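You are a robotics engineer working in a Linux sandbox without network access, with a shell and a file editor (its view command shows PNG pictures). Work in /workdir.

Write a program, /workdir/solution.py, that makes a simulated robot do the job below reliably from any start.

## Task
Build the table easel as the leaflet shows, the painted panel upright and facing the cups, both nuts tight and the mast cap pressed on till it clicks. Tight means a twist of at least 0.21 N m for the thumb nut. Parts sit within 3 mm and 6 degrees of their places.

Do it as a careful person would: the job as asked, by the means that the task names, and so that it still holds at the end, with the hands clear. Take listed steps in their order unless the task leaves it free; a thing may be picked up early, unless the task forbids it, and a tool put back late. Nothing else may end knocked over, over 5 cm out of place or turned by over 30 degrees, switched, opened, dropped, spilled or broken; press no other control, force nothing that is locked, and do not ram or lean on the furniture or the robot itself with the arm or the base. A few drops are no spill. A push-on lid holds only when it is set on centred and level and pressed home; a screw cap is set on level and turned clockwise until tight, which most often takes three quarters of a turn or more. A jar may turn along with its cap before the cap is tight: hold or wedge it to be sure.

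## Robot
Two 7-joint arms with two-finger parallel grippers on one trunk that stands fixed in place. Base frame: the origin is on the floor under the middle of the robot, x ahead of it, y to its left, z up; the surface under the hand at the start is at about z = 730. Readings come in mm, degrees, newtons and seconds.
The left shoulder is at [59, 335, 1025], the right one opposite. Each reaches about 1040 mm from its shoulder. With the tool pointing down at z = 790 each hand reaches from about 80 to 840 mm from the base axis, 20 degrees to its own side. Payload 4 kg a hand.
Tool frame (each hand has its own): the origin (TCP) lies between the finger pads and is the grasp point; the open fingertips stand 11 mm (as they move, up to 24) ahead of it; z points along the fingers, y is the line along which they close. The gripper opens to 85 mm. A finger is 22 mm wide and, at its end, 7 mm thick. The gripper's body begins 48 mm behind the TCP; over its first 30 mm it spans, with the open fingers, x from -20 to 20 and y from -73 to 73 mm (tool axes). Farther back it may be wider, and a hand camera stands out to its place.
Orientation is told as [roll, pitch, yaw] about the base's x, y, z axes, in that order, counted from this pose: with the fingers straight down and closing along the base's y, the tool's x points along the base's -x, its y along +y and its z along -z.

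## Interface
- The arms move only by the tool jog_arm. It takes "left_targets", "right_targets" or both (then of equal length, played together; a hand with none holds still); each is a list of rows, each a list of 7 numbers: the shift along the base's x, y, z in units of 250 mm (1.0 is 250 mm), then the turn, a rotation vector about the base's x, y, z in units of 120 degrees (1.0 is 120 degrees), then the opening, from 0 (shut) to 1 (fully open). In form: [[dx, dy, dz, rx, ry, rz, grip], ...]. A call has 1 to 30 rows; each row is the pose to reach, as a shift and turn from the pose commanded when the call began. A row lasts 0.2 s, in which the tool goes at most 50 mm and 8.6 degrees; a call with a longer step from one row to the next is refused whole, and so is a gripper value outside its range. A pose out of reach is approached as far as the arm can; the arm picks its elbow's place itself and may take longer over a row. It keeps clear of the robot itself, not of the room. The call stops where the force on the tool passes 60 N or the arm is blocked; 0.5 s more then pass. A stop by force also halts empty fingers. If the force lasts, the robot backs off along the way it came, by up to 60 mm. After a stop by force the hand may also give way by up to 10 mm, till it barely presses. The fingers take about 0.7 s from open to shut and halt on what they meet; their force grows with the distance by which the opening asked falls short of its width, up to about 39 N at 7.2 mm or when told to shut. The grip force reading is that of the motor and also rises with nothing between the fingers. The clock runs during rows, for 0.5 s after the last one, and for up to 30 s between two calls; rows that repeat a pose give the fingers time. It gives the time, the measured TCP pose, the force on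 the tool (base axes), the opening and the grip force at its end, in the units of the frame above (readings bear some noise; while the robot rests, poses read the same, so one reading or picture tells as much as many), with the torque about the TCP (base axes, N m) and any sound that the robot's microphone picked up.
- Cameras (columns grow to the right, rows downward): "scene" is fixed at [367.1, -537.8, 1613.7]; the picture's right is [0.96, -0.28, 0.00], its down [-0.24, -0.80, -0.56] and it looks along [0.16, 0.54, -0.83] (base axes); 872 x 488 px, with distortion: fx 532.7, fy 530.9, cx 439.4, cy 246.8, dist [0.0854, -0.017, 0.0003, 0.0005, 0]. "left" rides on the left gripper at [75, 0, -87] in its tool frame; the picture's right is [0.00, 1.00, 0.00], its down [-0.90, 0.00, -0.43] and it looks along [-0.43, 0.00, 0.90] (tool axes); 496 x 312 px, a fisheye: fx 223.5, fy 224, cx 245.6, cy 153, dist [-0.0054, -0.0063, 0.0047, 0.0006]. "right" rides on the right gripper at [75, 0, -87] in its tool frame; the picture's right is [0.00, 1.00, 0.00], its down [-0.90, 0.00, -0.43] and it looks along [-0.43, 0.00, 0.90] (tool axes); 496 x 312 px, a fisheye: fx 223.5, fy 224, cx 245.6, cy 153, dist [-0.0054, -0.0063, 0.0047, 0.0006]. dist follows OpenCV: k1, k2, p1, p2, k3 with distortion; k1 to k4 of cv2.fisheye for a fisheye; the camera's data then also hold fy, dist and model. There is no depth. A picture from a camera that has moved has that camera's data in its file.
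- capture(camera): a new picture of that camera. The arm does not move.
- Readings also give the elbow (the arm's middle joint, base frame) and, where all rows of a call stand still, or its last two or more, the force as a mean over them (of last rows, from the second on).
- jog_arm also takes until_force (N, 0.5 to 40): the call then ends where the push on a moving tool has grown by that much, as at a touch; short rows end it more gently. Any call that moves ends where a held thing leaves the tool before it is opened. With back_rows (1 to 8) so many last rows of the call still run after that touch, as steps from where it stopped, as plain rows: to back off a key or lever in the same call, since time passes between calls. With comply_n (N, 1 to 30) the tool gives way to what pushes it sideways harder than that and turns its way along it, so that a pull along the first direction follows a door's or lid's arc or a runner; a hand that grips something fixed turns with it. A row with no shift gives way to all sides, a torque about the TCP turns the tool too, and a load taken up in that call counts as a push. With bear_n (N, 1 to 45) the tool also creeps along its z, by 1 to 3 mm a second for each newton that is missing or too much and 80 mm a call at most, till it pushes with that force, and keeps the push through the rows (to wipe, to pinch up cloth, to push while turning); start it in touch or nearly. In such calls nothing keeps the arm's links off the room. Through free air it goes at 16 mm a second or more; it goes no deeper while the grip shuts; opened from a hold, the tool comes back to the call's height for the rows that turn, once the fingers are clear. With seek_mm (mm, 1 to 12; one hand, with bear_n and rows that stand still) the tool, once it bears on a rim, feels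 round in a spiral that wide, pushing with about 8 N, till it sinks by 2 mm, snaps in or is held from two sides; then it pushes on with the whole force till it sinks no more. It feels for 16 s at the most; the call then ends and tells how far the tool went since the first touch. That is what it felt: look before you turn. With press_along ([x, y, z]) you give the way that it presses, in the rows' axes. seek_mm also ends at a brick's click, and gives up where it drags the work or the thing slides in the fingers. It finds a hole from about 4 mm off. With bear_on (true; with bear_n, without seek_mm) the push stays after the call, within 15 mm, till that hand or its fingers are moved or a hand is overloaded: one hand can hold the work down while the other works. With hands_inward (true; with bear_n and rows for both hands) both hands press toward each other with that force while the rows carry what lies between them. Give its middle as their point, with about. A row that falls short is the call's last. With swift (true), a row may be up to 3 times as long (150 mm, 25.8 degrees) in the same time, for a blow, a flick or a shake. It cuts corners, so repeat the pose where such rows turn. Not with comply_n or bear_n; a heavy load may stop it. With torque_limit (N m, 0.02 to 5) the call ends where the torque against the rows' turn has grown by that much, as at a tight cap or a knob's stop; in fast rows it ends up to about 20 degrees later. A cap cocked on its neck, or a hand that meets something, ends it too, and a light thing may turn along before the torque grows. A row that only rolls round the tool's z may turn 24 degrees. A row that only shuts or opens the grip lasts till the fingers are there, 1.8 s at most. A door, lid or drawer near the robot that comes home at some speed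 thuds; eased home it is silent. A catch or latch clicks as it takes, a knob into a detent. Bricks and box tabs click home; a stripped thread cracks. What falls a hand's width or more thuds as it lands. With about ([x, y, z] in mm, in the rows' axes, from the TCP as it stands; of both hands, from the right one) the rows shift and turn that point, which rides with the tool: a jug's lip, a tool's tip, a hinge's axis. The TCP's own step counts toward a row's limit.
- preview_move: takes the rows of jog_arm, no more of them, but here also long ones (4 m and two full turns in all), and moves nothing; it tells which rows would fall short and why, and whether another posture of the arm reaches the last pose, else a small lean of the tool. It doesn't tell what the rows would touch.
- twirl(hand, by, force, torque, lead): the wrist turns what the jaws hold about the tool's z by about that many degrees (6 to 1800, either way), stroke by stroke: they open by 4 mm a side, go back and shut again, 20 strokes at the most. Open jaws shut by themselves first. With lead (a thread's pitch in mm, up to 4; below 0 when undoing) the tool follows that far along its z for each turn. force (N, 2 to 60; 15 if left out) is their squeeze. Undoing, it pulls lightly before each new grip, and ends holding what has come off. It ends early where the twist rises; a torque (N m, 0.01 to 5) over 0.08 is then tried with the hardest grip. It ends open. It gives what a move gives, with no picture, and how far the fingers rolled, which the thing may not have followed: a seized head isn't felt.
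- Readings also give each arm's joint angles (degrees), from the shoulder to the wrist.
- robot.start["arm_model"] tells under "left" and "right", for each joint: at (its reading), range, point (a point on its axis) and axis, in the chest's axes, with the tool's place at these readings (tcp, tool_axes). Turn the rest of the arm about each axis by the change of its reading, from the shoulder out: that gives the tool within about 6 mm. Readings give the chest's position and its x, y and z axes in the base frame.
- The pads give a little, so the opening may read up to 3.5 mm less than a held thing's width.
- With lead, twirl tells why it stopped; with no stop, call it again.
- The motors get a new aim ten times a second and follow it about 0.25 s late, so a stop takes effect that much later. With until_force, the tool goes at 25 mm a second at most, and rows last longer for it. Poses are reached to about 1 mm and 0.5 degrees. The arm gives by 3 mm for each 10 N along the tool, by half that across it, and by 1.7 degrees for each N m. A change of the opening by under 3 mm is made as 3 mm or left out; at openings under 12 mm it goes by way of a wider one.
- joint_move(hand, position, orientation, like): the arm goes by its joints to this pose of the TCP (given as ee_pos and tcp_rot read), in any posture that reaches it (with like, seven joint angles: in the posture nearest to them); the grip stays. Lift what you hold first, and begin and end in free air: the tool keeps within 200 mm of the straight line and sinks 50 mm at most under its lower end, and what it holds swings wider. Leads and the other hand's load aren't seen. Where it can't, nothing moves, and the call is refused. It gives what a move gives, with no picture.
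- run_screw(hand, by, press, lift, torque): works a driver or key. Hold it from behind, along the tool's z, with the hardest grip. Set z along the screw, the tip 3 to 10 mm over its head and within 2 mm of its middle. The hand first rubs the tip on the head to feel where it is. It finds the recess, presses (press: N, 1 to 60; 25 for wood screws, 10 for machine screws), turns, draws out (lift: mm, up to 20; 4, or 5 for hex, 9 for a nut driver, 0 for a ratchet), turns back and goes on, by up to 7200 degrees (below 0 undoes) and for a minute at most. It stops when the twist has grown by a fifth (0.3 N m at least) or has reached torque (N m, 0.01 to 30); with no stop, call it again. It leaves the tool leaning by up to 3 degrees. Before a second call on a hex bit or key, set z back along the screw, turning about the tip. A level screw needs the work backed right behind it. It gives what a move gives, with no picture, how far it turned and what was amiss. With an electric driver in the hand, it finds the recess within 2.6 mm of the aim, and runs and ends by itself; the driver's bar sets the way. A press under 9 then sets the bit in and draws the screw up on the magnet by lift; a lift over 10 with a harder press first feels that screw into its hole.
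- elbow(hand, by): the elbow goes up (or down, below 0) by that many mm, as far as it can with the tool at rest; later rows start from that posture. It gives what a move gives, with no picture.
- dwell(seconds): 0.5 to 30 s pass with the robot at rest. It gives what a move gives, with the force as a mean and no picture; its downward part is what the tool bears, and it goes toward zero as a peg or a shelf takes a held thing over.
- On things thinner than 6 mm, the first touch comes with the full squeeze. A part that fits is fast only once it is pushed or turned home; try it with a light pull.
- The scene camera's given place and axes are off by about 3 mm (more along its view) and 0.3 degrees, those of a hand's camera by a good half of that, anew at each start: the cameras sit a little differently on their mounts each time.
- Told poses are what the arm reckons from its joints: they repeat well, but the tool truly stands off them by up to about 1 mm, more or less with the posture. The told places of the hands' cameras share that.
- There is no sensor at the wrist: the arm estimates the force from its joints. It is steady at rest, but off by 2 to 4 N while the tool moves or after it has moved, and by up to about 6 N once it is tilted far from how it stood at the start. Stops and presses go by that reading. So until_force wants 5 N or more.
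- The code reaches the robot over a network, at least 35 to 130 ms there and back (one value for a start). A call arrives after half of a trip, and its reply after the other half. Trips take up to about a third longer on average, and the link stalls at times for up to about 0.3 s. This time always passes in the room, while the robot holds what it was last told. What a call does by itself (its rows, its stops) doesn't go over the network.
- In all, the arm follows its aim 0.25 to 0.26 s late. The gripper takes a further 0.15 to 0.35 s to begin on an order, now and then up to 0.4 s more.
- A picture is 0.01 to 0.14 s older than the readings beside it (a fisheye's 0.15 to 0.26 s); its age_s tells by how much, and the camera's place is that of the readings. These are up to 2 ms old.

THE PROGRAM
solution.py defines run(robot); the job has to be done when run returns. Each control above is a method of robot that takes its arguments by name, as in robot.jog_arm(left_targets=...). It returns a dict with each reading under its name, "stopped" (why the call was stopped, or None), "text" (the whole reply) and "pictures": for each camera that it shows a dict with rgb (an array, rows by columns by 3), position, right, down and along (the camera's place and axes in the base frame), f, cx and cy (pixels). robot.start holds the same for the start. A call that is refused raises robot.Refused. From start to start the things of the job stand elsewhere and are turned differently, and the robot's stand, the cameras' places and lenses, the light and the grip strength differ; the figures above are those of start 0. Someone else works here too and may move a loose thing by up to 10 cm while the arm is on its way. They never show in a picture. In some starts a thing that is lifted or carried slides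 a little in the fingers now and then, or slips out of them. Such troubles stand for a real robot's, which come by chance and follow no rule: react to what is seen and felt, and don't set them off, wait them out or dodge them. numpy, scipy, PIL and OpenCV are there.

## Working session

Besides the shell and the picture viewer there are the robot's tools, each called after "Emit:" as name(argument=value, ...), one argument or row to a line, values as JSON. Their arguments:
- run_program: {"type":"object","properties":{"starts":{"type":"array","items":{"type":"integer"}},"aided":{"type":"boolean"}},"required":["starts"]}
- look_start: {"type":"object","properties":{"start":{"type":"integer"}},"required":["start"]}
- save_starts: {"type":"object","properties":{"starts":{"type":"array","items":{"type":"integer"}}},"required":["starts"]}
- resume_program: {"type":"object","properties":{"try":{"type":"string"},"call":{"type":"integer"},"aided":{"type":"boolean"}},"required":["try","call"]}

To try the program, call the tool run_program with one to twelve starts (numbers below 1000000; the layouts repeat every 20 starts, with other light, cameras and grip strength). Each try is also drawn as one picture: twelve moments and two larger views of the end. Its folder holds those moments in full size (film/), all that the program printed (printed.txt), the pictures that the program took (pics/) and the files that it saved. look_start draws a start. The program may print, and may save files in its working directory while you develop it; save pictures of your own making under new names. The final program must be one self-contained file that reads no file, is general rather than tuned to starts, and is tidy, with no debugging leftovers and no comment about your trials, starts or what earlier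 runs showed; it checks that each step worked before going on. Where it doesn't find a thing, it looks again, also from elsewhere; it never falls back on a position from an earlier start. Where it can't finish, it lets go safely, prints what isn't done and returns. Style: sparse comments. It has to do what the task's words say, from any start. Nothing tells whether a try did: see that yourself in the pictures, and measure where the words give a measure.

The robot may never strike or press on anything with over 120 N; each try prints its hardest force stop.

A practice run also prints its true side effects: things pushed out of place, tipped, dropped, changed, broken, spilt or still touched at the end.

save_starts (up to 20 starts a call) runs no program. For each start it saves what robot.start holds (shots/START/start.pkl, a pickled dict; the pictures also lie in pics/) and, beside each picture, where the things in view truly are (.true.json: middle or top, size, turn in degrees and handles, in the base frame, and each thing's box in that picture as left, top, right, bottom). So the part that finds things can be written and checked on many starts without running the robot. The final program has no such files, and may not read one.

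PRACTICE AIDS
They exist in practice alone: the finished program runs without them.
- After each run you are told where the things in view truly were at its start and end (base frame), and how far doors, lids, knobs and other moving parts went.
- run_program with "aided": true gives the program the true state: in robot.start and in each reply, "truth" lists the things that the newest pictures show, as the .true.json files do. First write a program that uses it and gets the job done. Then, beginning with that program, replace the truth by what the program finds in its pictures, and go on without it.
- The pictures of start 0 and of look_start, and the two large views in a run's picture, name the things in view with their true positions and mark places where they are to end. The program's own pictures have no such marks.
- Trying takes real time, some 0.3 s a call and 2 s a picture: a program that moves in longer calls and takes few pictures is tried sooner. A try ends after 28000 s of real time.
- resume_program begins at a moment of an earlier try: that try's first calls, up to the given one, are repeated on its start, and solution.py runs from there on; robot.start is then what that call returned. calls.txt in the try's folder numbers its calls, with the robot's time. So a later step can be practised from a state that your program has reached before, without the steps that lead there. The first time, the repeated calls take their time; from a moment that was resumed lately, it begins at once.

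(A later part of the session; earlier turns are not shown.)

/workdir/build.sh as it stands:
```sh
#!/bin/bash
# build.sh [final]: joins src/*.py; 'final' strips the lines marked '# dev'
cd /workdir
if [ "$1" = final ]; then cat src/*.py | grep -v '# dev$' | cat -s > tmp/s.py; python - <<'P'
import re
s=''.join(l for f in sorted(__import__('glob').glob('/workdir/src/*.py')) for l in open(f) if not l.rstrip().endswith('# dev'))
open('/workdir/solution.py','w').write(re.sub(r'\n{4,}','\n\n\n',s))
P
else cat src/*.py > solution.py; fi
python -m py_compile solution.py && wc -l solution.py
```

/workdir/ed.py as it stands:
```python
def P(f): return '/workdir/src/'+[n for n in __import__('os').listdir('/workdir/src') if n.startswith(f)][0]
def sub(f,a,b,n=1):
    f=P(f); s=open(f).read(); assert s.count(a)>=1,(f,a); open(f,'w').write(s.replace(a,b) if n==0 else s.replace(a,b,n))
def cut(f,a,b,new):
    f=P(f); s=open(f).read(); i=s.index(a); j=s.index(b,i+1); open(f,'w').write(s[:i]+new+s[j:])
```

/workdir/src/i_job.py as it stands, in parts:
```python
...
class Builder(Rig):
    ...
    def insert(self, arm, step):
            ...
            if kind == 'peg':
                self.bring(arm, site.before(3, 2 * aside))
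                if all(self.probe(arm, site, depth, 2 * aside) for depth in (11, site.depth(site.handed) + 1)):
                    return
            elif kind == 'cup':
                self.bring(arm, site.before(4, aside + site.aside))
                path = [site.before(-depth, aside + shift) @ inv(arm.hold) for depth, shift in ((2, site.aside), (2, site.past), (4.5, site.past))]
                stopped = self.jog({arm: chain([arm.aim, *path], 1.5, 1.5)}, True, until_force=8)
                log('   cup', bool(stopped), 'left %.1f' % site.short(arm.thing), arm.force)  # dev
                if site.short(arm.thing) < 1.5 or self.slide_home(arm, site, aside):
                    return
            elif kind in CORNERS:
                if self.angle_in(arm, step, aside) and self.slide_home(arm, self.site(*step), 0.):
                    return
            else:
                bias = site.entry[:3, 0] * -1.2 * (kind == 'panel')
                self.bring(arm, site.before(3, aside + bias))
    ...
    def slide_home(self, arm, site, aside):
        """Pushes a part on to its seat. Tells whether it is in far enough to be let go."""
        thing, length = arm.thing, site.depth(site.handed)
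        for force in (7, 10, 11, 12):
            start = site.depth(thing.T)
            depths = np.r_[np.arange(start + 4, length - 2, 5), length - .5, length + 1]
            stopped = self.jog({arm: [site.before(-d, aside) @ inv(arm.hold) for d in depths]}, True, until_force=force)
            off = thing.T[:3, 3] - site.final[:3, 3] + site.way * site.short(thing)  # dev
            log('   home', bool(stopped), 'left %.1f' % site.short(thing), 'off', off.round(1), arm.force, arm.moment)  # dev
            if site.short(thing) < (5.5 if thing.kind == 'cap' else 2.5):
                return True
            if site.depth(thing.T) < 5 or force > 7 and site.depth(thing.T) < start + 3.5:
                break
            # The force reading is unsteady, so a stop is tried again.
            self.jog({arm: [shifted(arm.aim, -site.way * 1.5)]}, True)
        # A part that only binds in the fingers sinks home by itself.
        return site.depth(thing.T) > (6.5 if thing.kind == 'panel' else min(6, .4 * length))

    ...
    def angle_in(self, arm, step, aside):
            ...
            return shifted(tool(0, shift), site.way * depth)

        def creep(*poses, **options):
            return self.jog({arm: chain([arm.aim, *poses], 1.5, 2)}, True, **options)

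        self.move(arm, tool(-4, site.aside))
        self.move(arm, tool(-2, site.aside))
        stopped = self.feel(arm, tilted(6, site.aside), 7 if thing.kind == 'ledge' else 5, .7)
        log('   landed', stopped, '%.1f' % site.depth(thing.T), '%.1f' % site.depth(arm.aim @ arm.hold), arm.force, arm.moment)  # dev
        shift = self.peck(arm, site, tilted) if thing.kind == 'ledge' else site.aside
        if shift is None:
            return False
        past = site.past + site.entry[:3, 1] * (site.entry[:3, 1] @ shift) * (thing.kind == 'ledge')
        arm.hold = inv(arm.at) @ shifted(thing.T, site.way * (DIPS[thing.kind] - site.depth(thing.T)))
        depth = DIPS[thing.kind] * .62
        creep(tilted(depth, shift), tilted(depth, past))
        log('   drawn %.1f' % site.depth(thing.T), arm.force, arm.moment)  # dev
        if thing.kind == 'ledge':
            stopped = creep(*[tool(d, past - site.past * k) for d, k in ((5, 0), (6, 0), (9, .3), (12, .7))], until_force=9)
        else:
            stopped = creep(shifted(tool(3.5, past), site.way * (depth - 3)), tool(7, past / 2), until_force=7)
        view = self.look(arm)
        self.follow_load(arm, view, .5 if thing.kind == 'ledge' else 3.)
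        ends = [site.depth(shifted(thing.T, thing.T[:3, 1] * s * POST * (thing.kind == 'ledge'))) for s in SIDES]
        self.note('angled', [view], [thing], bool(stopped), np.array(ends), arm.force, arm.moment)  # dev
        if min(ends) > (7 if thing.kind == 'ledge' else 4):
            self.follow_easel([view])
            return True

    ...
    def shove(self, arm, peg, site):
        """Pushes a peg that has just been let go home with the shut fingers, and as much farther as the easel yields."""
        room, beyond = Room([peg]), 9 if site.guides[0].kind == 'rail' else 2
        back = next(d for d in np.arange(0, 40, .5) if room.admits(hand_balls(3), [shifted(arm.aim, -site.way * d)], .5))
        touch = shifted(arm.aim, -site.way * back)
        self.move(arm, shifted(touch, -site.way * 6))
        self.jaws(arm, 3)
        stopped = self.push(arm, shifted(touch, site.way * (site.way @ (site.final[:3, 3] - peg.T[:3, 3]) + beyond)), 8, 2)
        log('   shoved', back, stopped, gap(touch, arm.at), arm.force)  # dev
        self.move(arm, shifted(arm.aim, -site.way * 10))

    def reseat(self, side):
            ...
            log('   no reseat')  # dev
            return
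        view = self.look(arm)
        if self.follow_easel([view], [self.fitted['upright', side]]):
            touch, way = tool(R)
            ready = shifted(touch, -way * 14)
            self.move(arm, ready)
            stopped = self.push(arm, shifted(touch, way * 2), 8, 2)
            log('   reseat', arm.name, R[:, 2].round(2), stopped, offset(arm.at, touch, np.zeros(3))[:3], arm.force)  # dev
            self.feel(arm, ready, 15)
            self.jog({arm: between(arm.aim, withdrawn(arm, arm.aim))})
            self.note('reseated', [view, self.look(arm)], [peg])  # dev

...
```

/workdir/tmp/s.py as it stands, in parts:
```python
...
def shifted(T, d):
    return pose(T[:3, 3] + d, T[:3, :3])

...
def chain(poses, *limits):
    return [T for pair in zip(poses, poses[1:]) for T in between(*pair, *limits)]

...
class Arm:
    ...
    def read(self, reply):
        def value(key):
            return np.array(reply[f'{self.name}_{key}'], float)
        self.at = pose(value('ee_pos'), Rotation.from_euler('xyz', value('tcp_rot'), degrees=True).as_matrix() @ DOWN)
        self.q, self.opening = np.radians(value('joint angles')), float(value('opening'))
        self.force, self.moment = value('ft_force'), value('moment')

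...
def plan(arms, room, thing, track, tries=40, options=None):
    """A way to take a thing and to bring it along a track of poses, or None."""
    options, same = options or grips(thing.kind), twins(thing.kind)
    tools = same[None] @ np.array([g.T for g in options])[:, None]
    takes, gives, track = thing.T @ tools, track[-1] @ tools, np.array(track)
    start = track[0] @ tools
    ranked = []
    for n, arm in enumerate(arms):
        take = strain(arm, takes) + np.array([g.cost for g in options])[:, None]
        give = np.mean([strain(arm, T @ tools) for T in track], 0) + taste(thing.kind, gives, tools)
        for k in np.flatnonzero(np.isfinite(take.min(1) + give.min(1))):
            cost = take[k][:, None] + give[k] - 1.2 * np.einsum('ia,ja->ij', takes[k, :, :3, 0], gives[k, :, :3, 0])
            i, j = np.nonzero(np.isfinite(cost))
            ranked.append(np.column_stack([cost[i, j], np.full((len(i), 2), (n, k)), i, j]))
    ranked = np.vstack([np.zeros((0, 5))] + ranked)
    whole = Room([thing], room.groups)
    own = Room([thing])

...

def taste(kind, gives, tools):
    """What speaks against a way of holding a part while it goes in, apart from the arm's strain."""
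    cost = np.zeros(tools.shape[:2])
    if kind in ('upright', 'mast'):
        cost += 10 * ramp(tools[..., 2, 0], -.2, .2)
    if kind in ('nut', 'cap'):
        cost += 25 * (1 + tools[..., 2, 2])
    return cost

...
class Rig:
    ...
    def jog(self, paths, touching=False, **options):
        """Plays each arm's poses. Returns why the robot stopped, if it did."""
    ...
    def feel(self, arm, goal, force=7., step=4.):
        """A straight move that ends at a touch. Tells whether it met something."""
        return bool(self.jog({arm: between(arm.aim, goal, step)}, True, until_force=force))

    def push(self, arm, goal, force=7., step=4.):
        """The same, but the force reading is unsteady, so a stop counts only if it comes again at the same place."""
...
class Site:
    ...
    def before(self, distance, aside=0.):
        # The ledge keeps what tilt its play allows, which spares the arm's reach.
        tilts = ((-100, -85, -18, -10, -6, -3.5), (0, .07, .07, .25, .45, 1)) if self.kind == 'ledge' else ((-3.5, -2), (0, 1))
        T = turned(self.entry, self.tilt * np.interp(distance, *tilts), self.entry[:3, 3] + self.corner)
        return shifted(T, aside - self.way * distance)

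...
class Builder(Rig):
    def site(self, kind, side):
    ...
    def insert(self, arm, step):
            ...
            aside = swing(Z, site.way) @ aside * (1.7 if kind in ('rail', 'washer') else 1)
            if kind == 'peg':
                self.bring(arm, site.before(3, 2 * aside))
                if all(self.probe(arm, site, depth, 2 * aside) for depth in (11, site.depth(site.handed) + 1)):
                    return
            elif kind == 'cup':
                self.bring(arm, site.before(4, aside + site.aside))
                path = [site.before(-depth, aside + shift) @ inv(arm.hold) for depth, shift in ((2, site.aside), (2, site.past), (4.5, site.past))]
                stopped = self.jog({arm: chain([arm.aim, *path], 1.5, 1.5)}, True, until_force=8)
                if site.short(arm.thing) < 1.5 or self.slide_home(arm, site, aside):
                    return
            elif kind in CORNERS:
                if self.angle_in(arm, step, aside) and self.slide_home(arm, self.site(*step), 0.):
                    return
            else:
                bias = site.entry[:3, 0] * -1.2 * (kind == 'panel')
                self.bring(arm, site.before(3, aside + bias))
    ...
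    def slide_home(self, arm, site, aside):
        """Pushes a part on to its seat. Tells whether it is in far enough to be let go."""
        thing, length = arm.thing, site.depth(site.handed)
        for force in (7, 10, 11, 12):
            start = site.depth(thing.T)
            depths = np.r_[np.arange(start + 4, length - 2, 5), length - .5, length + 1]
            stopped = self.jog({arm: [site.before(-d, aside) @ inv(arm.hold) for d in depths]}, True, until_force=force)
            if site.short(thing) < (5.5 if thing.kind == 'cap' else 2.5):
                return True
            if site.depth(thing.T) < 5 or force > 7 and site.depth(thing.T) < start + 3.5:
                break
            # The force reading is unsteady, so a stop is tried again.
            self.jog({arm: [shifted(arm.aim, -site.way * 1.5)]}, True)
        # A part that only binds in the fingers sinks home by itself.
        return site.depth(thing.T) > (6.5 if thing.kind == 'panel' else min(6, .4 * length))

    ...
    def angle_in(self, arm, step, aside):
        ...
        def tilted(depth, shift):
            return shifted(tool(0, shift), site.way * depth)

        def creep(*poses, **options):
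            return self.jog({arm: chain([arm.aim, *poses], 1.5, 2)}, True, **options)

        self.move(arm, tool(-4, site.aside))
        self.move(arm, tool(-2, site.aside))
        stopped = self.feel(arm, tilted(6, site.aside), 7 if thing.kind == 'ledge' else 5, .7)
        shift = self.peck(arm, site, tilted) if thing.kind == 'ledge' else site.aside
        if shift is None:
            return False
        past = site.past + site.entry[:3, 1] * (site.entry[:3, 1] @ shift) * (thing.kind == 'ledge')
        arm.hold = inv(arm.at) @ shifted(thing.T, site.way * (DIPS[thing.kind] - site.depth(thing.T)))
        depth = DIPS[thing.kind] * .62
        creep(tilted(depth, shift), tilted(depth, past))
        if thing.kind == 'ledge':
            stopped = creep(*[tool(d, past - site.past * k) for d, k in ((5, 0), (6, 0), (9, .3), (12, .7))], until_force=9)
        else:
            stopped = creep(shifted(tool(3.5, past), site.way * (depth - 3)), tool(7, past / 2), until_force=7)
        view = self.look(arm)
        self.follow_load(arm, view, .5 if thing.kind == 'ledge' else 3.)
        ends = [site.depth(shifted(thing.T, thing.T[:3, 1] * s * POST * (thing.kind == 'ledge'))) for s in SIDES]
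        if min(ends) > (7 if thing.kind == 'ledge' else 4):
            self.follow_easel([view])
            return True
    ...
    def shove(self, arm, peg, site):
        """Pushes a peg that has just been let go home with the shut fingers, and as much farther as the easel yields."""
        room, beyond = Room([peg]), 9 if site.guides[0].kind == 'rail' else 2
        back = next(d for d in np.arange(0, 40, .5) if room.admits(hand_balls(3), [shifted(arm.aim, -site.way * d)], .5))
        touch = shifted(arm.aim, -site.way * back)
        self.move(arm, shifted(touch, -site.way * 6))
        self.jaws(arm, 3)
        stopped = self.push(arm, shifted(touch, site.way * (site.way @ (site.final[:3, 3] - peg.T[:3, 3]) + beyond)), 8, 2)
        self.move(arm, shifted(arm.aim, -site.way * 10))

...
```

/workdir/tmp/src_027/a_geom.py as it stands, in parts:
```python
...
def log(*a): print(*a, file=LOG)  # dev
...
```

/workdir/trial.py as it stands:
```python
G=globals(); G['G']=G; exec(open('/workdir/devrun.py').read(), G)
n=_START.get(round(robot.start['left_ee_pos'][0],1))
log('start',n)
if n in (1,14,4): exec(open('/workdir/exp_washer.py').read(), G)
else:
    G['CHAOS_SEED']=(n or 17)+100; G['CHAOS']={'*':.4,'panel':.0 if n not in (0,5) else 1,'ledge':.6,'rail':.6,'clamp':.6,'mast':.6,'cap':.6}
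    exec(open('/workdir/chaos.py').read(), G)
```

```bash
cd /workdir && python - <<'E'
from ed import *
sub('g',"taste(thing.kind, gives, tools)","taste(thing.kind, tools)")
sub('g',"def taste(kind, gives, tools)","def taste(kind, tools)")
sub('f',"self.force, self.moment = value('ft_force'), value('moment')","self.force, self.moment = value('ft_force'), value('moment')  # dev")
sub('i',"stopped = self.jog({arm: chain([arm.aim, *path], 1.5, 1.5)}, True, until_force=8)","self.jog({arm: chain([arm.aim, *path], 1.5, 1.5)}, True, until_force=8)")
sub('i',"log('   cup', bool(stopped),","log('   cup', bool(self.reply['stopped']),")
sub('i',"            stopped = self.jog({arm: [site.before(-d, aside)","            self.jog({arm: [site.before(-d, aside)")
sub('i',"log('   home', bool(stopped),","log('   home', bool(self.reply['stopped']),")
sub('i',"stopped = self.feel(arm, tilted(6, site.aside)","self.feel(arm, tilted(6, site.aside)")
sub('i',"log('   landed', stopped,","log('   landed', bool(self.reply['stopped']),")
sub('i',"stopped = creep(","creep(",0)
sub('i',"[thing], bool(stopped), np.array(ends)","[thing], bool(self.reply['stopped']), np.array(ends)")
sub('i',"stopped = self.push(arm, shifted(touch,","self.push(arm, shifted(touch,",0)
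sub('i',"log('   shoved', back, stopped,","log('   shoved', back, bool(self.reply['stopped']),")
sub('i',"R[:, 2].round(2), stopped,","R[:, 2].round(2), bool(self.reply['stopped']),")
E
cp trial.py trial_chaos.py; head -3 trial_chaos.py > trial.py; ./build.sh final; python unused.py; ./build.sh; rm -rf tmp/src_028; cp -r src tmp/src_028; df -h . | tail -1; du -sh runs
```

```text
2579 solution.py
never used run
never used __len__
never used __getitem__
attrs set()
undefined set()
longest 148
2676 solution.py
/dev/vda        252G  4.7G   77G   6% /
3.2G	runs
```

Emit:
run_program(
  starts=[80,81,82,83,84,85,86,87,88,89,90,91],
)

```text
start 80: the program ran to its end; ended at 1170 s after 668 calls; force stops 0; side effects: none; picture: runs/028_start80/film.png
truly, at the start (base frame, mm): easel upright middle [602.0, 240.0, 752.0], turned -90.0 degrees; thick washer middle [465.0, -135.0, 752.0], turned -90.0 degrees; white water cup middle [576.0, -297.0, 759.0], turned 78.0 degrees; easel upright middle [602.0, 296.0, 752.0], turned -90.0 degrees; thick washer middle [465.0, -185.0, 752.0], turned -90.0 degrees; white water cup middle [789.0, -235.0, 747.0], turned -93.0 degrees; dark peg middle [553.0, -125.0, 750.0], turned -90.0 degrees; dark peg middle [553.0, -177.0, 750.0], turned -90.0 degrees; dark peg middle [537.0, -229.0, 750.0], turned -90.0 degrees; grooved ledge middle [474.0, 84.0, 757.0], turned -78.0 degrees; easel cross rail middle [590.0, 360.0, 753.0], turned 0.0 degrees; short mast middle [512.0, 427.0, 749.0], turned -90.0 degrees; painted panel middle [699.0, -245.0, 817.0], turned -90.0 degrees; panel clamp middle [618.0, 427.0, 753.0], turned -90.0 degrees; thumb nut middle [415.0, -254.0, 740.0], turned -131.0 degrees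; thumb nut middle [510.0, -333.0, 749.0], turned 132.0 degrees
truly, at the end (base frame, mm): easel upright middle [660.0, -35.0, 850.0], turned -92.0 degrees; white water cup middle [580.0, 19.0, 777.0], turned 92.0 degrees; easel upright middle [660.0, 145.0, 850.0], turned -92.0 degrees; white water cup middle [580.0, 90.0, 777.0], turned -78.0 degrees; dark peg middle [666.0, 56.0, 926.0], turned -89.0 degrees; grooved ledge middle [653.0, 55.0, 818.0], turned -90.0 degrees; easel cross rail middle [661.0, 55.0, 925.0], turned -90.0 degrees; short mast middle [661.0, 55.0, 958.0], turned -90.0 degrees; painted panel middle [637.0, 56.0, 888.0], turned -90.0 degrees; panel clamp middle [649.0, 55.0, 965.0], turned -90.0 degrees; thumb nut middle [660.0, 145.0, 947.0], turned -154.0 degrees; thumb nut middle [660.0, -35.0, 947.0], turned 142.0 degrees; mast cap middle [661.0, 55.0, 1003.0], turned -35.0 degrees

start 81: the program ran to its end; ended at 1092 s after 608 calls; force stops 0; side effects: none; picture: runs/028_start81/film.png
truly, at the start (base frame, mm): easel upright middle [552.0, 240.0, 752.0], turned -90.0 degrees; thick washer middle [415.0, -135.0, 752.0], turned -90.0 degrees; white water cup middle [559.0, -340.0, 759.0], turned 136.0 degrees; easel upright middle [552.0, 296.0, 752.0], turned -90.0 degrees; thick washer middle [415.0, -185.0, 752.0], turned -90.0 degrees; white water cup middle [651.0, -141.0, 759.0], turned 17.0 degrees; dark peg middle [503.0, -125.0, 750.0], turned -90.0 degrees; dark peg middle [503.0, -177.0, 750.0], turned -90.0 degrees; dark peg middle [487.0, -229.0, 750.0], turned -90.0 degrees; grooved ledge middle [425.0, 55.0, 757.0], turned -90.0 degrees; easel cross rail middle [540.0, 360.0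, 753.0], turned 0.0 degrees; short mast middle [462.0, 427.0, 749.0], turned -90.0 degrees; painted panel middle [648.0, -245.0, 817.0], turned -90.0 degrees; panel clamp middle [612.0, 495.0, 746.0], turned 111.0 degrees; thumb nut middle [454.0, -384.0, 742.0], turned -116.0 degrees; thumb nut middle [505.0, -270.0, 749.0], turned -13.0 degrees
truly, at the end (base frame, mm): easel upright middle [611.0, -35.0, 850.0], turned -92.0 degrees; thick washer middle [611.0, -35.0, 938.0], turned -79.0 degrees; white water cup middle [531.0, 91.0, 777.0], turned 151.0 degrees; easel upright middle [610.0, 145.0, 850.0], turned -90.0 degrees; white water cup middle [531.0, 19.0, 777.0], turned 31.0 degrees; grooved ledge middle [604.0, 55.0, 818.0], turned -90.0 degrees; easel cross rail middle [610.0, 54.0, 925.0], turned -90.0 degrees; short mast middle [611.0, 54.0, 958.0], turned -90.0 degrees; painted panel middle [588.0, 54.0, 888.0], turned -90.0 degrees; panel clamp middle [599.0, 54.0, 964.0], turned -90.0 degrees; thumb nut middle [610.0, 145.0, 947.0], turned -27.0 degrees; thumb nut middle [611.0, -35.0, 947.0], turned -18.0 degrees; mast cap middle [613.0, 54.0, 1003.0], turned -140.0 degrees

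start 82: the program ran to its end; ended at 1370 s after 777 calls; force stops 0; side effects: none; picture: runs/028_start82/film.png
truly, at the start (base frame, mm): easel upright middle [552.0, 340.0, 752.0], turned -90.0 degrees; thick washer middle [415.0, -35.0, 752.0], turned -90.0 degrees; white water cup middle [443.0, -240.0, 759.0], turned -175.0 degrees; easel upright middle [552.0, 396.0, 752.0], turned -90.0 degrees; thick washer middle [415.0, -85.0, 752.0], turned -90.0 degrees; white water cup middle [745.0, 255.0, 749.0], turned -94.0 degrees; dark peg middle [503.0, -25.0, 750.0], turned -90.0 degrees; dark peg middle [503.0, -77.0, 750.0], turned -90.0 degrees; dark peg middle [487.0, -129.0, 750.0], turned -90.0 degrees; grooved ledge middle [425.0, 155.0, 757.0], turned -90.0 degrees; easel cross rail middle [466.0, 600.0, 746.0], turned 0.0 degrees; short mast middle [462.0, 527.0, 749.0], turned -90.0 degrees; painted panel middle [648.0, -145.0, 817.0], turned -90.0 degrees; panel clamp middle [557.0, 497.0, 753.0], turned -38.0 degrees; thumb nut middle [547.0, -150.0, 749.0], turned 75.0 degrees; thumb nut middle [384.0, -209.0, 749.0], turned 111.0 degrees
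truly, at the end (base frame, mm): easel upright middle [610.0, 65.0, 850.0], turned -92.0 degrees; white water cup middle [530.0, 191.0, 777.0], turned -161.0 degrees; easel upright middle [610.0, 245.0, 850.0], turned -93.0 degrees; white water cup middle [531.0, 119.0, 777.0], turned -8.0 degrees; dark peg middle [615.0, 154.0, 927.0], turned -91.0 degrees; grooved ledge middle [603.0, 155.0, 818.0], turned -90.0 degrees; easel cross rail middle [610.0, 154.0, 925.0], turned -90.0 degrees; short mast middle [610.0, 154.0, 958.0], turned -90.0 degrees; painted panel middle [586.0, 155.0, 888.0], turned -90.0 degrees; panel clamp middle [597.0, 154.0, 965.0], turned -90.0 degrees; thumb nut middle [610.0, 65.0, 947.0], turned 73.0 degrees; thumb nut middle [610.0, 245.0, 947.0], turned 134.0 degrees; mast cap middle [610.0, 154.0, 1003.0], turned -112.0 degrees

start 83: the program ran to its end; ended at 1176 s after 642 calls; force stops 0; side effects: none; picture: runs/028_start83/film.png
truly, at the start (base frame, mm): easel upright middle [502.0, 340.0, 752.0], turned -90.0 degrees; thick washer middle [365.0, -35.0, 752.0], turned -90.0 degrees; white water cup middle [471.0, -177.0, 759.0], turned 151.0 degrees; easel upright middle [502.0, 396.0, 752.0], turned -90.0 degrees; thick washer middle [365.0, -85.0, 752.0], turned -90.0 degrees; white water cup middle [545.0, -133.0, 759.0], turned 110.0 degrees; dark peg middle [453.0, -25.0, 750.0], turned -90.0 degrees; dark peg middle [453.0, -77.0, 750.0], turned -90.0 degrees; dark peg middle [437.0, -129.0, 750.0], turned -90.0 degrees; grooved ledge middle [375.0, 155.0, 757.0], turned -90.0 degrees; easel cross rail middle [490.0, 460.0, 753.0], turned 0.0 degrees; short mast middle [412.0, 527.0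, 749.0], turned -90.0 degrees; painted panel middle [598.0, -145.0, 817.0], turned -90.0 degrees; panel clamp middle [556.0, 603.0, 743.0], turned 11.0 degrees; thumb nut middle [506.0, -236.0, 749.0], turned 113.0 degrees; thumb nut middle [326.0, -106.0, 749.0], turned 88.0 degrees
truly, at the end (base frame, mm): easel upright middle [561.0, 66.0, 850.0], turned -92.0 degrees; white water cup middle [482.0, 192.0, 777.0], turned 167.0 degrees; easel upright middle [561.0, 245.0, 850.0], turned -93.0 degrees; thick washer middle [561.0, 245.0, 938.0], turned -84.0 degrees; white water cup middle [481.0, 119.0, 777.0], turned 124.0 degrees; grooved ledge middle [554.0, 155.0, 818.0], turned -90.0 degrees; easel cross rail middle [560.0, 155.0, 925.0], turned -90.0 degrees; short mast middle [561.0, 155.0, 958.0], turned -90.0 degrees; painted panel middle [538.0, 156.0, 888.0], turned -90.0 degrees; panel clamp middle [549.0, 156.0, 964.0], turned -90.0 degrees; thumb nut middle [561.0, 245.0, 947.0], turned 123.0 degrees; thumb nut middle [561.0, 66.0, 947.0], turned 72.0 degrees; mast cap middle [562.0, 155.0, 1003.0], turned -114.0 degrees

start 84: the program ran to its end; ended at 1249 s after 661 calls; force stops 0; side effects: none; picture: runs/028_start84/film.png
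truly, at the start (base frame, mm): easel upright middle [452.0, 140.0, 752.0], turned -90.0 degrees; thick washer middle [315.0, -235.0, 752.0], turned -90.0 degrees; white water cup middle [364.0, -457.0, 759.0], turned 58.0 degrees; easel upright middle [452.0, 196.0, 752.0], turned -90.0 degrees; thick washer middle [315.0, -285.0, 752.0], turned -90.0 degrees; white water cup middle [551.0, -243.0, 759.0], turned -47.0 degrees; dark peg middle [403.0, -225.0, 750.0], turned -90.0 degrees; dark peg middle [403.0, -277.0, 750.0], turned -90.0 degrees; dark peg middle [387.0, -329.0, 750.0], turned -90.0 degrees; grooved ledge middle [277.0, -17.0, 757.0], turned -83.0 degrees; easel cross rail middle [395.0, 260.0, 753.0], turned -172.0 degrees; short mast middle [362.0, 327.0, 749.0], turned -90.0 degrees; painted panel middle [548.0, -345.0, 817.0], turned -90.0 degrees; panel clamp middle [527.0, 368.0, 749.0], turned 51.0 degrees; thumb nut middle [483.0, -208.0, 749.0], turned 128.0 degrees; thumb nut middle [462.0, -418.0, 749.0], turned 12.0 degrees
truly, at the end (base frame, mm): easel upright middle [510.0, -135.0, 850.0], turned -93.0 degrees; thick washer middle [510.0, -135.0, 938.0], turned -174.0 degrees; white water cup middle [431.0, -9.0, 777.0], turned 74.0 degrees; easel upright middle [511.0, 45.0, 850.0], turned -93.0 degrees; white water cup middle [431.0, -81.0, 777.0], turned -48.0 degrees; dark peg middle [509.0, 45.0, 799.0], turned -92.0 degrees; grooved ledge middle [504.0, -45.0, 818.0], turned -90.0 degrees; easel cross rail middle [510.0, -45.0, 925.0], turned 90.0 degrees; painted panel middle [488.0, -44.0, 888.0], turned -91.0 degrees; thumb nut middle [510.0, -135.0, 947.0], turned 120.0 degrees

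start 85: the program ran to its end; ended at 1109 s after 635 calls; force stops 0; side effects: none; picture: runs/028_start85/film.png
truly, at the start (base frame, mm): easel upright middle [502.0, 240.0, 752.0], turned -90.0 degrees; thick washer middle [365.0, -135.0, 752.0], turned -90.0 degrees; white water cup middle [490.0, -325.0, 759.0], turned -26.0 degrees; easel upright middle [502.0, 296.0, 752.0], turned -90.0 degrees; thick washer middle [365.0, -185.0, 752.0], turned -90.0 degrees; white water cup middle [547.0, -257.0, 759.0], turned 149.0 degrees; dark peg middle [453.0, -125.0, 750.0], turned -90.0 degrees; dark peg middle [453.0, -177.0, 750.0], turned -90.0 degrees; dark peg middle [437.0, -229.0, 750.0], turned -90.0 degrees; grooved ledge middle [375.0, 55.0, 757.0], turned -90.0 degrees; easel cross rail middle [623.0, 451.0, 753.0], turned -47.0 degrees; short mast middle [412.0, 427.0, 749.0], turned -90.0 degrees; painted panel middle [598.0, -245.0, 817.0], turned -90.0 degrees; panel clamp middle [472.0, 484.0, 749.0], turned -79.0 degrees; thumb nut middle [314.0, -119.0, 740.0], turned 74.0 degrees; thumb nut middle [413.0, -353.0, 749.0], turned 153.0 degrees
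truly, at the end (base frame, mm): easel upright middle [561.0, -35.0, 850.0], turned -92.0 degrees; thick washer middle [561.0, -35.0, 938.0], turned -80.0 degrees; white water cup middle [481.0, 91.0, 777.0], turned -12.0 degrees; easel upright middle [561.0, 145.0, 850.0], turned -93.0 degrees; white water cup middle [481.0, 19.0, 777.0], turned 163.0 degrees; dark peg middle [566.0, 55.0, 927.0], turned -91.0 degrees; grooved ledge middle [554.0, 55.0, 818.0], turned -90.0 degrees; easel cross rail middle [561.0, 55.0, 925.0], turned -90.0 degrees; short mast middle [562.0, 55.0, 958.0], turned -90.0 degrees; painted panel middle [538.0, 56.0, 888.0], turned -90.0 degrees; panel clamp middle [549.0, 55.0, 964.0], turned -90.0 degrees; thumb nut middle [561.0, -35.0, 947.0], turned -12.0 degrees; thumb nut middle [561.0, 145.0, 947.0], turned 157.0 degrees; mast cap middle [563.0, 55.0, 1003.0], turned 67.0 degrees

start 86: the program ran to its end; ended at 1238 s after 693 calls; force stops 0; side effects: none; picture: runs/028_start86/film.png
truly, at the start (base frame, mm): easel upright middle [502.0, 240.0, 752.0], turned -90.0 degrees; thick washer middle [365.0, -135.0, 752.0], turned -90.0 degrees; white water cup middle [459.0, -304.0, 759.0], turned -84.0 degrees; easel upright middle [502.0, 296.0, 752.0], turned -90.0 degrees; thick washer middle [365.0, -185.0, 752.0], turned -90.0 degrees; white water cup middle [551.0, -315.0, 759.0], turned -45.0 degrees; dark peg middle [453.0, -125.0, 750.0], turned -90.0 degrees; dark peg middle [453.0, -177.0, 750.0], turned -90.0 degrees; dark peg middle [437.0, -229.0, 750.0], turned -90.0 degrees; grooved ledge middle [375.0, 55.0, 757.0], turned -90.0 degrees; easel cross rail middle [490.0, 360.0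, 753.0], turned 0.0 degrees; short mast middle [412.0, 427.0, 749.0], turned -90.0 degrees; painted panel middle [598.0, -245.0, 817.0], turned -90.0 degrees; panel clamp middle [373.0, 497.0, 743.0], turned -25.0 degrees; thumb nut middle [390.0, -273.0, 749.0], turned -95.0 degrees; thumb nut middle [352.0, -227.0, 749.0], turned -13.0 degrees
truly, at the end (base frame, mm): easel upright middle [561.0, -35.0, 850.0], turned -92.0 degrees; white water cup middle [481.0, 18.0, 777.0], turned -69.0 degrees; easel upright middle [560.0, 145.0, 850.0], turned -92.0 degrees; thick washer middle [560.0, 145.0, 938.0], turned -32.0 degrees; white water cup middle [481.0, 90.0, 777.0], turned -30.0 degrees; grooved ledge middle [553.0, 55.0, 818.0], turned -90.0 degrees; easel cross rail middle [560.0, 55.0, 925.0], turned -90.0 degrees; short mast middle [561.0, 55.0, 958.0], turned -90.0 degrees; painted panel middle [537.0, 55.0, 888.0], turned -90.0 degrees; panel clamp middle [549.0, 55.0, 964.0], turned -90.0 degrees; thumb nut middle [560.0, 145.0, 947.0], turned -111.0 degrees; mast cap middle [562.0, 55.0, 1003.0], turned -39.0 degrees

start 87: the program ran to its end; ended at 1342 s after 758 calls; force stops 0; side effects: none; picture: runs/028_start87/film.png
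truly, at the start (base frame, mm): easel upright middle [602.0, 290.0, 752.0], turned -90.0 degrees; thick washer middle [465.0, -85.0, 752.0], turned -90.0 degrees; white water cup middle [430.0, -291.0, 759.0], turned -88.0 degrees; easel upright middle [602.0, 346.0, 752.0], turned -90.0 degrees; thick washer middle [465.0, -135.0, 752.0], turned -90.0 degrees; white water cup middle [689.0, -304.0, 759.0], turned 99.0 degrees; dark peg middle [553.0, -75.0, 750.0], turned -90.0 degrees; dark peg middle [553.0, -127.0, 750.0], turned -90.0 degrees; dark peg middle [537.0, -179.0, 750.0], turned -90.0 degrees; grooved ledge middle [475.0, 105.0, 757.0], turned -90.0 degrees; easel cross rail middle [590.0, 410.0, 753.0], turned 0.0 degrees; short mast middle [512.0, 477.0, 749.0], turned -90.0 degrees; painted panel middle [698.0, -195.0, 817.0], turned -90.0 degrees; panel clamp middle [648.0, 507.0, 752.0], turned -145.0 degrees; thumb nut middle [539.0, -338.0, 744.0], turned 177.0 degrees; thumb nut middle [633.0, -249.0, 749.0], turned 78.0 degrees
truly, at the end (base frame, mm): easel upright middle [660.0, 15.0, 850.0], turned -92.0 degrees; thick washer middle [661.0, 15.0, 938.0], turned -82.0 degrees; white water cup middle [580.0, 141.0, 777.0], turned -73.0 degrees; easel upright middle [660.0, 195.0, 850.0], turned -92.0 degrees; thick washer middle [660.0, 195.0, 938.0], turned -103.0 degrees; white water cup middle [580.0, 69.0, 777.0], turned 114.0 degrees; dark peg middle [658.0, 15.0, 800.0], turned -91.0 degrees; grooved ledge middle [653.0, 105.0, 818.0], turned -90.0 degrees; easel cross rail middle [660.0, 105.0, 925.0], turned -90.0 degrees; short mast middle [660.0, 105.0, 958.0], turned -90.0 degrees; painted panel middle [637.0, 106.0,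 888.0], turned -90.0 degrees; panel clamp middle [648.0, 104.0, 964.0], turned -90.0 degrees; thumb nut middle [660.0, 195.0, 947.0], turned 22.0 degrees; thumb nut middle [660.0, 15.0, 947.0], turned 80.0 degrees; mast cap middle [661.0, 105.0, 1003.0], turned 19.0 degrees

start 88: the program ran to its end; ended at 1281 s after 725 calls; force stops 0; side effects: none; picture: runs/028_start88/film.png
truly, at the start (base frame, mm): easel upright middle [502.0, 190.0, 752.0], turned -90.0 degrees; thick washer middle [365.0, -185.0, 752.0], turned -90.0 degrees; white water cup middle [529.0, -286.0, 759.0], turned -130.0 degrees; easel upright middle [502.0, 246.0, 752.0], turned -90.0 degrees; thick washer middle [365.0, -235.0, 752.0], turned -90.0 degrees; white water cup middle [641.0, 8.0, 759.0], turned -177.0 degrees; dark peg middle [453.0, -175.0, 750.0], turned -90.0 degrees; dark peg middle [453.0, -227.0, 750.0], turned -90.0 degrees; dark peg middle [437.0, -279.0, 750.0], turned -90.0 degrees; grooved ledge middle [361.0, -45.0, 757.0], turned 95.0 degrees; easel cross rail middle [429.0, 324.0, 753.0], turned -6.0 degrees; short mast middle [412.0, 377.0, 749.0], turned -90.0 degrees; painted panel middle [598.0, -295.0, 817.0], turned -90.0 degrees; panel clamp middle [507.0, 442.0, 747.0], turned 61.0 degrees; thumb nut middle [480.0, -349.0, 749.0], turned 179.0 degrees; thumb nut middle [489.0, -416.0, 749.0], turned 137.0 degrees
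truly, at the end (base frame, mm): easel upright middle [561.0, -84.0, 850.0], turned -92.0 degrees; white water cup middle [481.0, 41.0, 777.0], turned -130.0 degrees; easel upright middle [561.0, 95.0, 850.0], turned -92.0 degrees; thick washer middle [561.0, 95.0, 938.0], turned -78.0 degrees; white water cup middle [481.0, -30.0, 777.0], turned -177.0 degrees; grooved ledge middle [554.0, 5.0, 818.0], turned -90.0 degrees; easel cross rail middle [561.0, 5.0, 925.0], turned -89.0 degrees; short mast middle [561.0, 5.0, 958.0], turned -90.0 degrees; painted panel middle [537.0, 6.0, 888.0], turned -90.0 degrees; panel clamp middle [549.0, 5.0, 964.0], turned -90.0 degrees; thumb nut middle [560.0, -84.0, 947.0], turned 171.0 degrees; thumb nut middle [561.0, 95.0, 947.0], turned 156.0 degrees; mast cap middle [563.0, 5.0, 1003.0], turned 113.0 degrees

start 89: the program ran to its end; ended at 1214 s after 650 calls; force stops 0; side effects: none; picture: runs/028_start89/film.png
truly, at the start (base frame, mm): easel upright middle [602.0, 340.0, 752.0], turned -90.0 degrees; thick washer middle [465.0, -35.0, 752.0], turned -90.0 degrees; white water cup middle [619.0, -315.0, 749.0], turned -5.0 degrees; easel upright middle [602.0, 396.0, 752.0], turned -90.0 degrees; thick washer middle [465.0, -85.0, 752.0], turned -90.0 degrees; white water cup middle [780.0, 41.0, 752.0], turned -86.0 degrees; dark peg middle [553.0, -25.0, 750.0], turned -90.0 degrees; dark peg middle [553.0, -77.0, 750.0], turned -90.0 degrees; dark peg middle [537.0, -129.0, 750.0], turned -90.0 degrees; grooved ledge middle [475.0, 155.0, 757.0], turned -90.0 degrees; easel cross rail middle [590.0, 460.0, 753.0], turned 0.0 degrees; short mast middle [512.0, 527.0, 749.0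], turned -90.0 degrees; painted panel middle [698.0, -145.0, 817.0], turned -90.0 degrees; panel clamp middle [602.0, 583.0, 747.0], turned -24.0 degrees; thumb nut middle [541.0, -269.0, 749.0], turned 71.0 degrees; thumb nut middle [506.0, -189.0, 749.0], turned -64.0 degrees
truly, at the end (base frame, mm): easel upright middle [661.0, 65.0, 850.0], turned -92.0 degrees; thick washer middle [661.0, 65.0, 938.0], turned -88.0 degrees; white water cup middle [581.0, 190.0, 777.0], turned 102.0 degrees; easel upright middle [660.0, 245.0, 850.0], turned -93.0 degrees; thick washer middle [661.0, 244.0, 938.0], turned -84.0 degrees; white water cup middle [581.0, 119.0, 777.0], turned 147.0 degrees; dark peg middle [666.0, 154.0, 927.0], turned -90.0 degrees; grooved ledge middle [653.0, 155.0, 818.0], turned -90.0 degrees; easel cross rail middle [661.0, 155.0, 925.0], turned -90.0 degrees; short mast middle [661.0, 154.0, 958.0], turned -89.0 degrees; painted panel middle [640.0, 154.0, 888.0], turned -90.0 degrees; panel clamp middle [648.0, 154.0, 965.0], turned -89.0 degrees; thumb nut middle [660.0, 245.0, 947.0], turned 86.0 degrees; thumb nut middle [661.0, 65.0, 947.0], turned -89.0 degrees; mast cap middle [661.0, 154.0, 1003.0], turned 9.0 degrees

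start 90: the program ran to its end; ended at 1321 s after 706 calls; force stops 0; side effects: none; picture: runs/028_start90/film.png
truly, at the start (base frame, mm): easel upright middle [452.0, 340.0, 752.0], turned -90.0 degrees; thick washer middle [315.0, -35.0, 752.0], turned -90.0 degrees; white water cup middle [479.0, -314.0, 749.0], turned -2.0 degrees; easel upright middle [452.0, 396.0, 752.0], turned -90.0 degrees; thick washer middle [315.0, -85.0, 752.0], turned -90.0 degrees; white water cup middle [625.0, -173.0, 752.0], turned 134.0 degrees; dark peg middle [403.0, -25.0, 750.0], turned -90.0 degrees; dark peg middle [403.0, -77.0, 750.0], turned -90.0 degrees; dark peg middle [387.0, -129.0, 750.0], turned -90.0 degrees; grooved ledge middle [294.0, 279.0, 757.0], turned -88.0 degrees; easel cross rail middle [440.0, 460.0, 753.0], turned 0.0 degrees; short mast middle [362.0, 527.0, 749.0], turned -90.0 degrees; painted panel middle [549.0, -145.0, 817.0], turned -90.0 degrees; panel clamp middle [449.0, 601.0, 744.0], turned -85.0 degrees; thumb nut middle [392.0, -273.0, 749.0], turned 102.0 degrees; thumb nut middle [462.0, -199.0, 749.0], turned -75.0 degrees
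truly, at the end (base frame, mm): easel upright middle [512.0, 65.0, 850.0], turned -92.0 degrees; white water cup middle [432.0, 190.0, 777.0], turned 147.0 degrees; easel upright middle [511.0, 245.0, 850.0], turned -92.0 degrees; white water cup middle [432.0, 118.0, 777.0], turned -178.0 degrees; dark peg middle [517.0, 154.0, 927.0], turned -90.0 degrees; grooved ledge middle [505.0, 155.0, 818.0], turned -90.0 degrees; easel cross rail middle [511.0, 154.0, 925.0], turned -90.0 degrees; short mast middle [512.0, 154.0, 958.0], turned -90.0 degrees; painted panel middle [489.0, 155.0, 888.0], turned -90.0 degrees; panel clamp middle [500.0, 155.0, 964.0], turned -90.0 degrees; thumb nut middle [511.0, 245.0, 947.0], turned 74.0 degrees; thumb nut middle [512.0, 65.0, 947.0], turned -88.0 degrees; mast cap middle [513.0, 154.0, 1003.0], turned 76.0 degrees

start 91: the program ran to its end; ended at 1188 s after 650 calls; force stops 0; side effects: none; picture: runs/028_start91/film.png
truly, at the start (base frame, mm): easel upright middle [502.0, 190.0, 752.0], turned -90.0 degrees; thick washer middle [365.0, -185.0, 752.0], turned -90.0 degrees; white water cup middle [365.0, -318.0, 759.0], turned -75.0 degrees; easel upright middle [502.0, 246.0, 752.0], turned -90.0 degrees; thick washer middle [365.0, -235.0, 752.0], turned -90.0 degrees; white water cup middle [639.0, -165.0, 759.0], turned 152.0 degrees; dark peg middle [453.0, -175.0, 750.0], turned -90.0 degrees; dark peg middle [453.0, -227.0, 750.0], turned -90.0 degrees; dark peg middle [437.0, -279.0, 750.0], turned -90.0 degrees; grooved ledge middle [375.0, 5.0, 757.0], turned -90.0 degrees; easel cross rail middle [402.0, 457.0, 743.0], turned 177.0 degrees; short mast middle [412.0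, 377.0, 749.0], turned -90.0 degrees; painted panel middle [599.0, -295.0, 817.0], turned -90.0 degrees; panel clamp middle [620.0, 347.0, 749.0], turned -39.0 degrees; thumb nut middle [316.0, -135.0, 742.0], turned -93.0 degrees; thumb nut middle [500.0, -439.0, 744.0], turned 178.0 degrees
truly, at the end (base frame, mm): easel upright middle [562.0, -84.0, 850.0], turned -92.0 degrees; white water cup middle [481.0, 41.0, 777.0], turned -62.0 degrees; easel upright middle [560.0, 95.0, 850.0], turned -92.0 degrees; thick washer middle [560.0, 95.0, 938.0], turned -58.0 degrees; white water cup middle [481.0, -32.0, 777.0], turned 153.0 degrees; dark peg middle [559.0, -84.0, 800.0], turned -92.0 degrees; dark peg middle [558.0, 96.0, 800.0], turned -91.0 degrees; grooved ledge middle [554.0, 6.0, 818.0], turned -90.0 degrees; easel cross rail middle [561.0, 5.0, 925.0], turned 91.0 degrees; short mast middle [561.0, 5.0, 958.0], turned -89.0 degrees; painted panel middle [538.0, 7.0, 888.0], turned -90.0 degrees; panel clamp middle [549.0, 5.0, 965.0], turned -89.0 degrees; thumb nut middle [561.0, -84.0, 947.0], turned -14.0 degrees; thumb nut middle [560.0, 95.0, 947.0], turned -166.0 degrees; mast cap middle [562.0, 5.0, 1003.0], turned -55.0 degrees
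```

```bash
cd /workdir; for n in 80 81 82 83 84 85 86 87 88 89 90 91; do echo "$n $(tail -1 runs/028_start$n/log.txt | cut -c1-100) | $(grep -c twirl runs/028_start$n/log.txt) | $(grep faced runs/028_start$n/log.txt | sed 's/.*ledge m[0-9.]*//' | tr '\n' ' ')"; done; cat anom.sh; ls runs/028_start84
```

```text
80 END 1169.7 [] | 2 |  [-1.73  0.7   0.67] 
81 END 1092.1 [] | 2 |  [-1.52 -1.32  0.75] 
82 END 1370.4 [] | 2 |  [-1.95 -0.34  0.59] 
83 END 1175.5 [] | 2 |  [-1.5  -2.58  0.7 ]  [-0.52  0.32  0.63] 
84 END 1249.1 [] | 2 |  [-2.83  0.37  1.08]  [-0.24  0.3   0.78] 
85 END 1108.5 [] | 2 |  [-0.45  0.2   0.68] 
86 END 1238.3 [] | 2 |  [-1.8  -2.13  0.75]  [-0.67  0.16  0.73] 
87 END 1342.3 [] | 2 |  [-1.45  0.13  0.95] 
88 END 1281.3 [] | 2 |  [-0.91 -1.87  0.71]  [-0.95  0.45  0.61] 
89 END 1214.3 [] | 2 |  [ 2.32 -0.39  0.56] 
90 END 1321.2 [] | 2 |  [-1.82 -1.45  0.65]  [-0.29  0.29  0.51] 
91 END 1188.3 [] | 2 |  [-1.05  0.73  0.7 ] 
#!/bin/bash
# anom.sh RUN_start* : anomalies per step
for d in "$@"; do echo "## $d"; awk '/^==/{s=$2 $3; next} /moved|not there|misfit|again|STOP|blocked|caught|recover|restage|no easel|home True|shown|pressed|heard|END|Error|slip/ && !/torque grew/ && !/heard.*snap/{ if (s!=p) printf "\n%s ", s; p=s; gsub(/ +/," "); printf "|%s", substr($0,1,W)} END{print ""}' W=${W:-64} runs/$d/log.txt; done
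calls.txt
film
film.png
log.txt
notes.pkl
pics
printed.txt
solution.py
states.pkl
```

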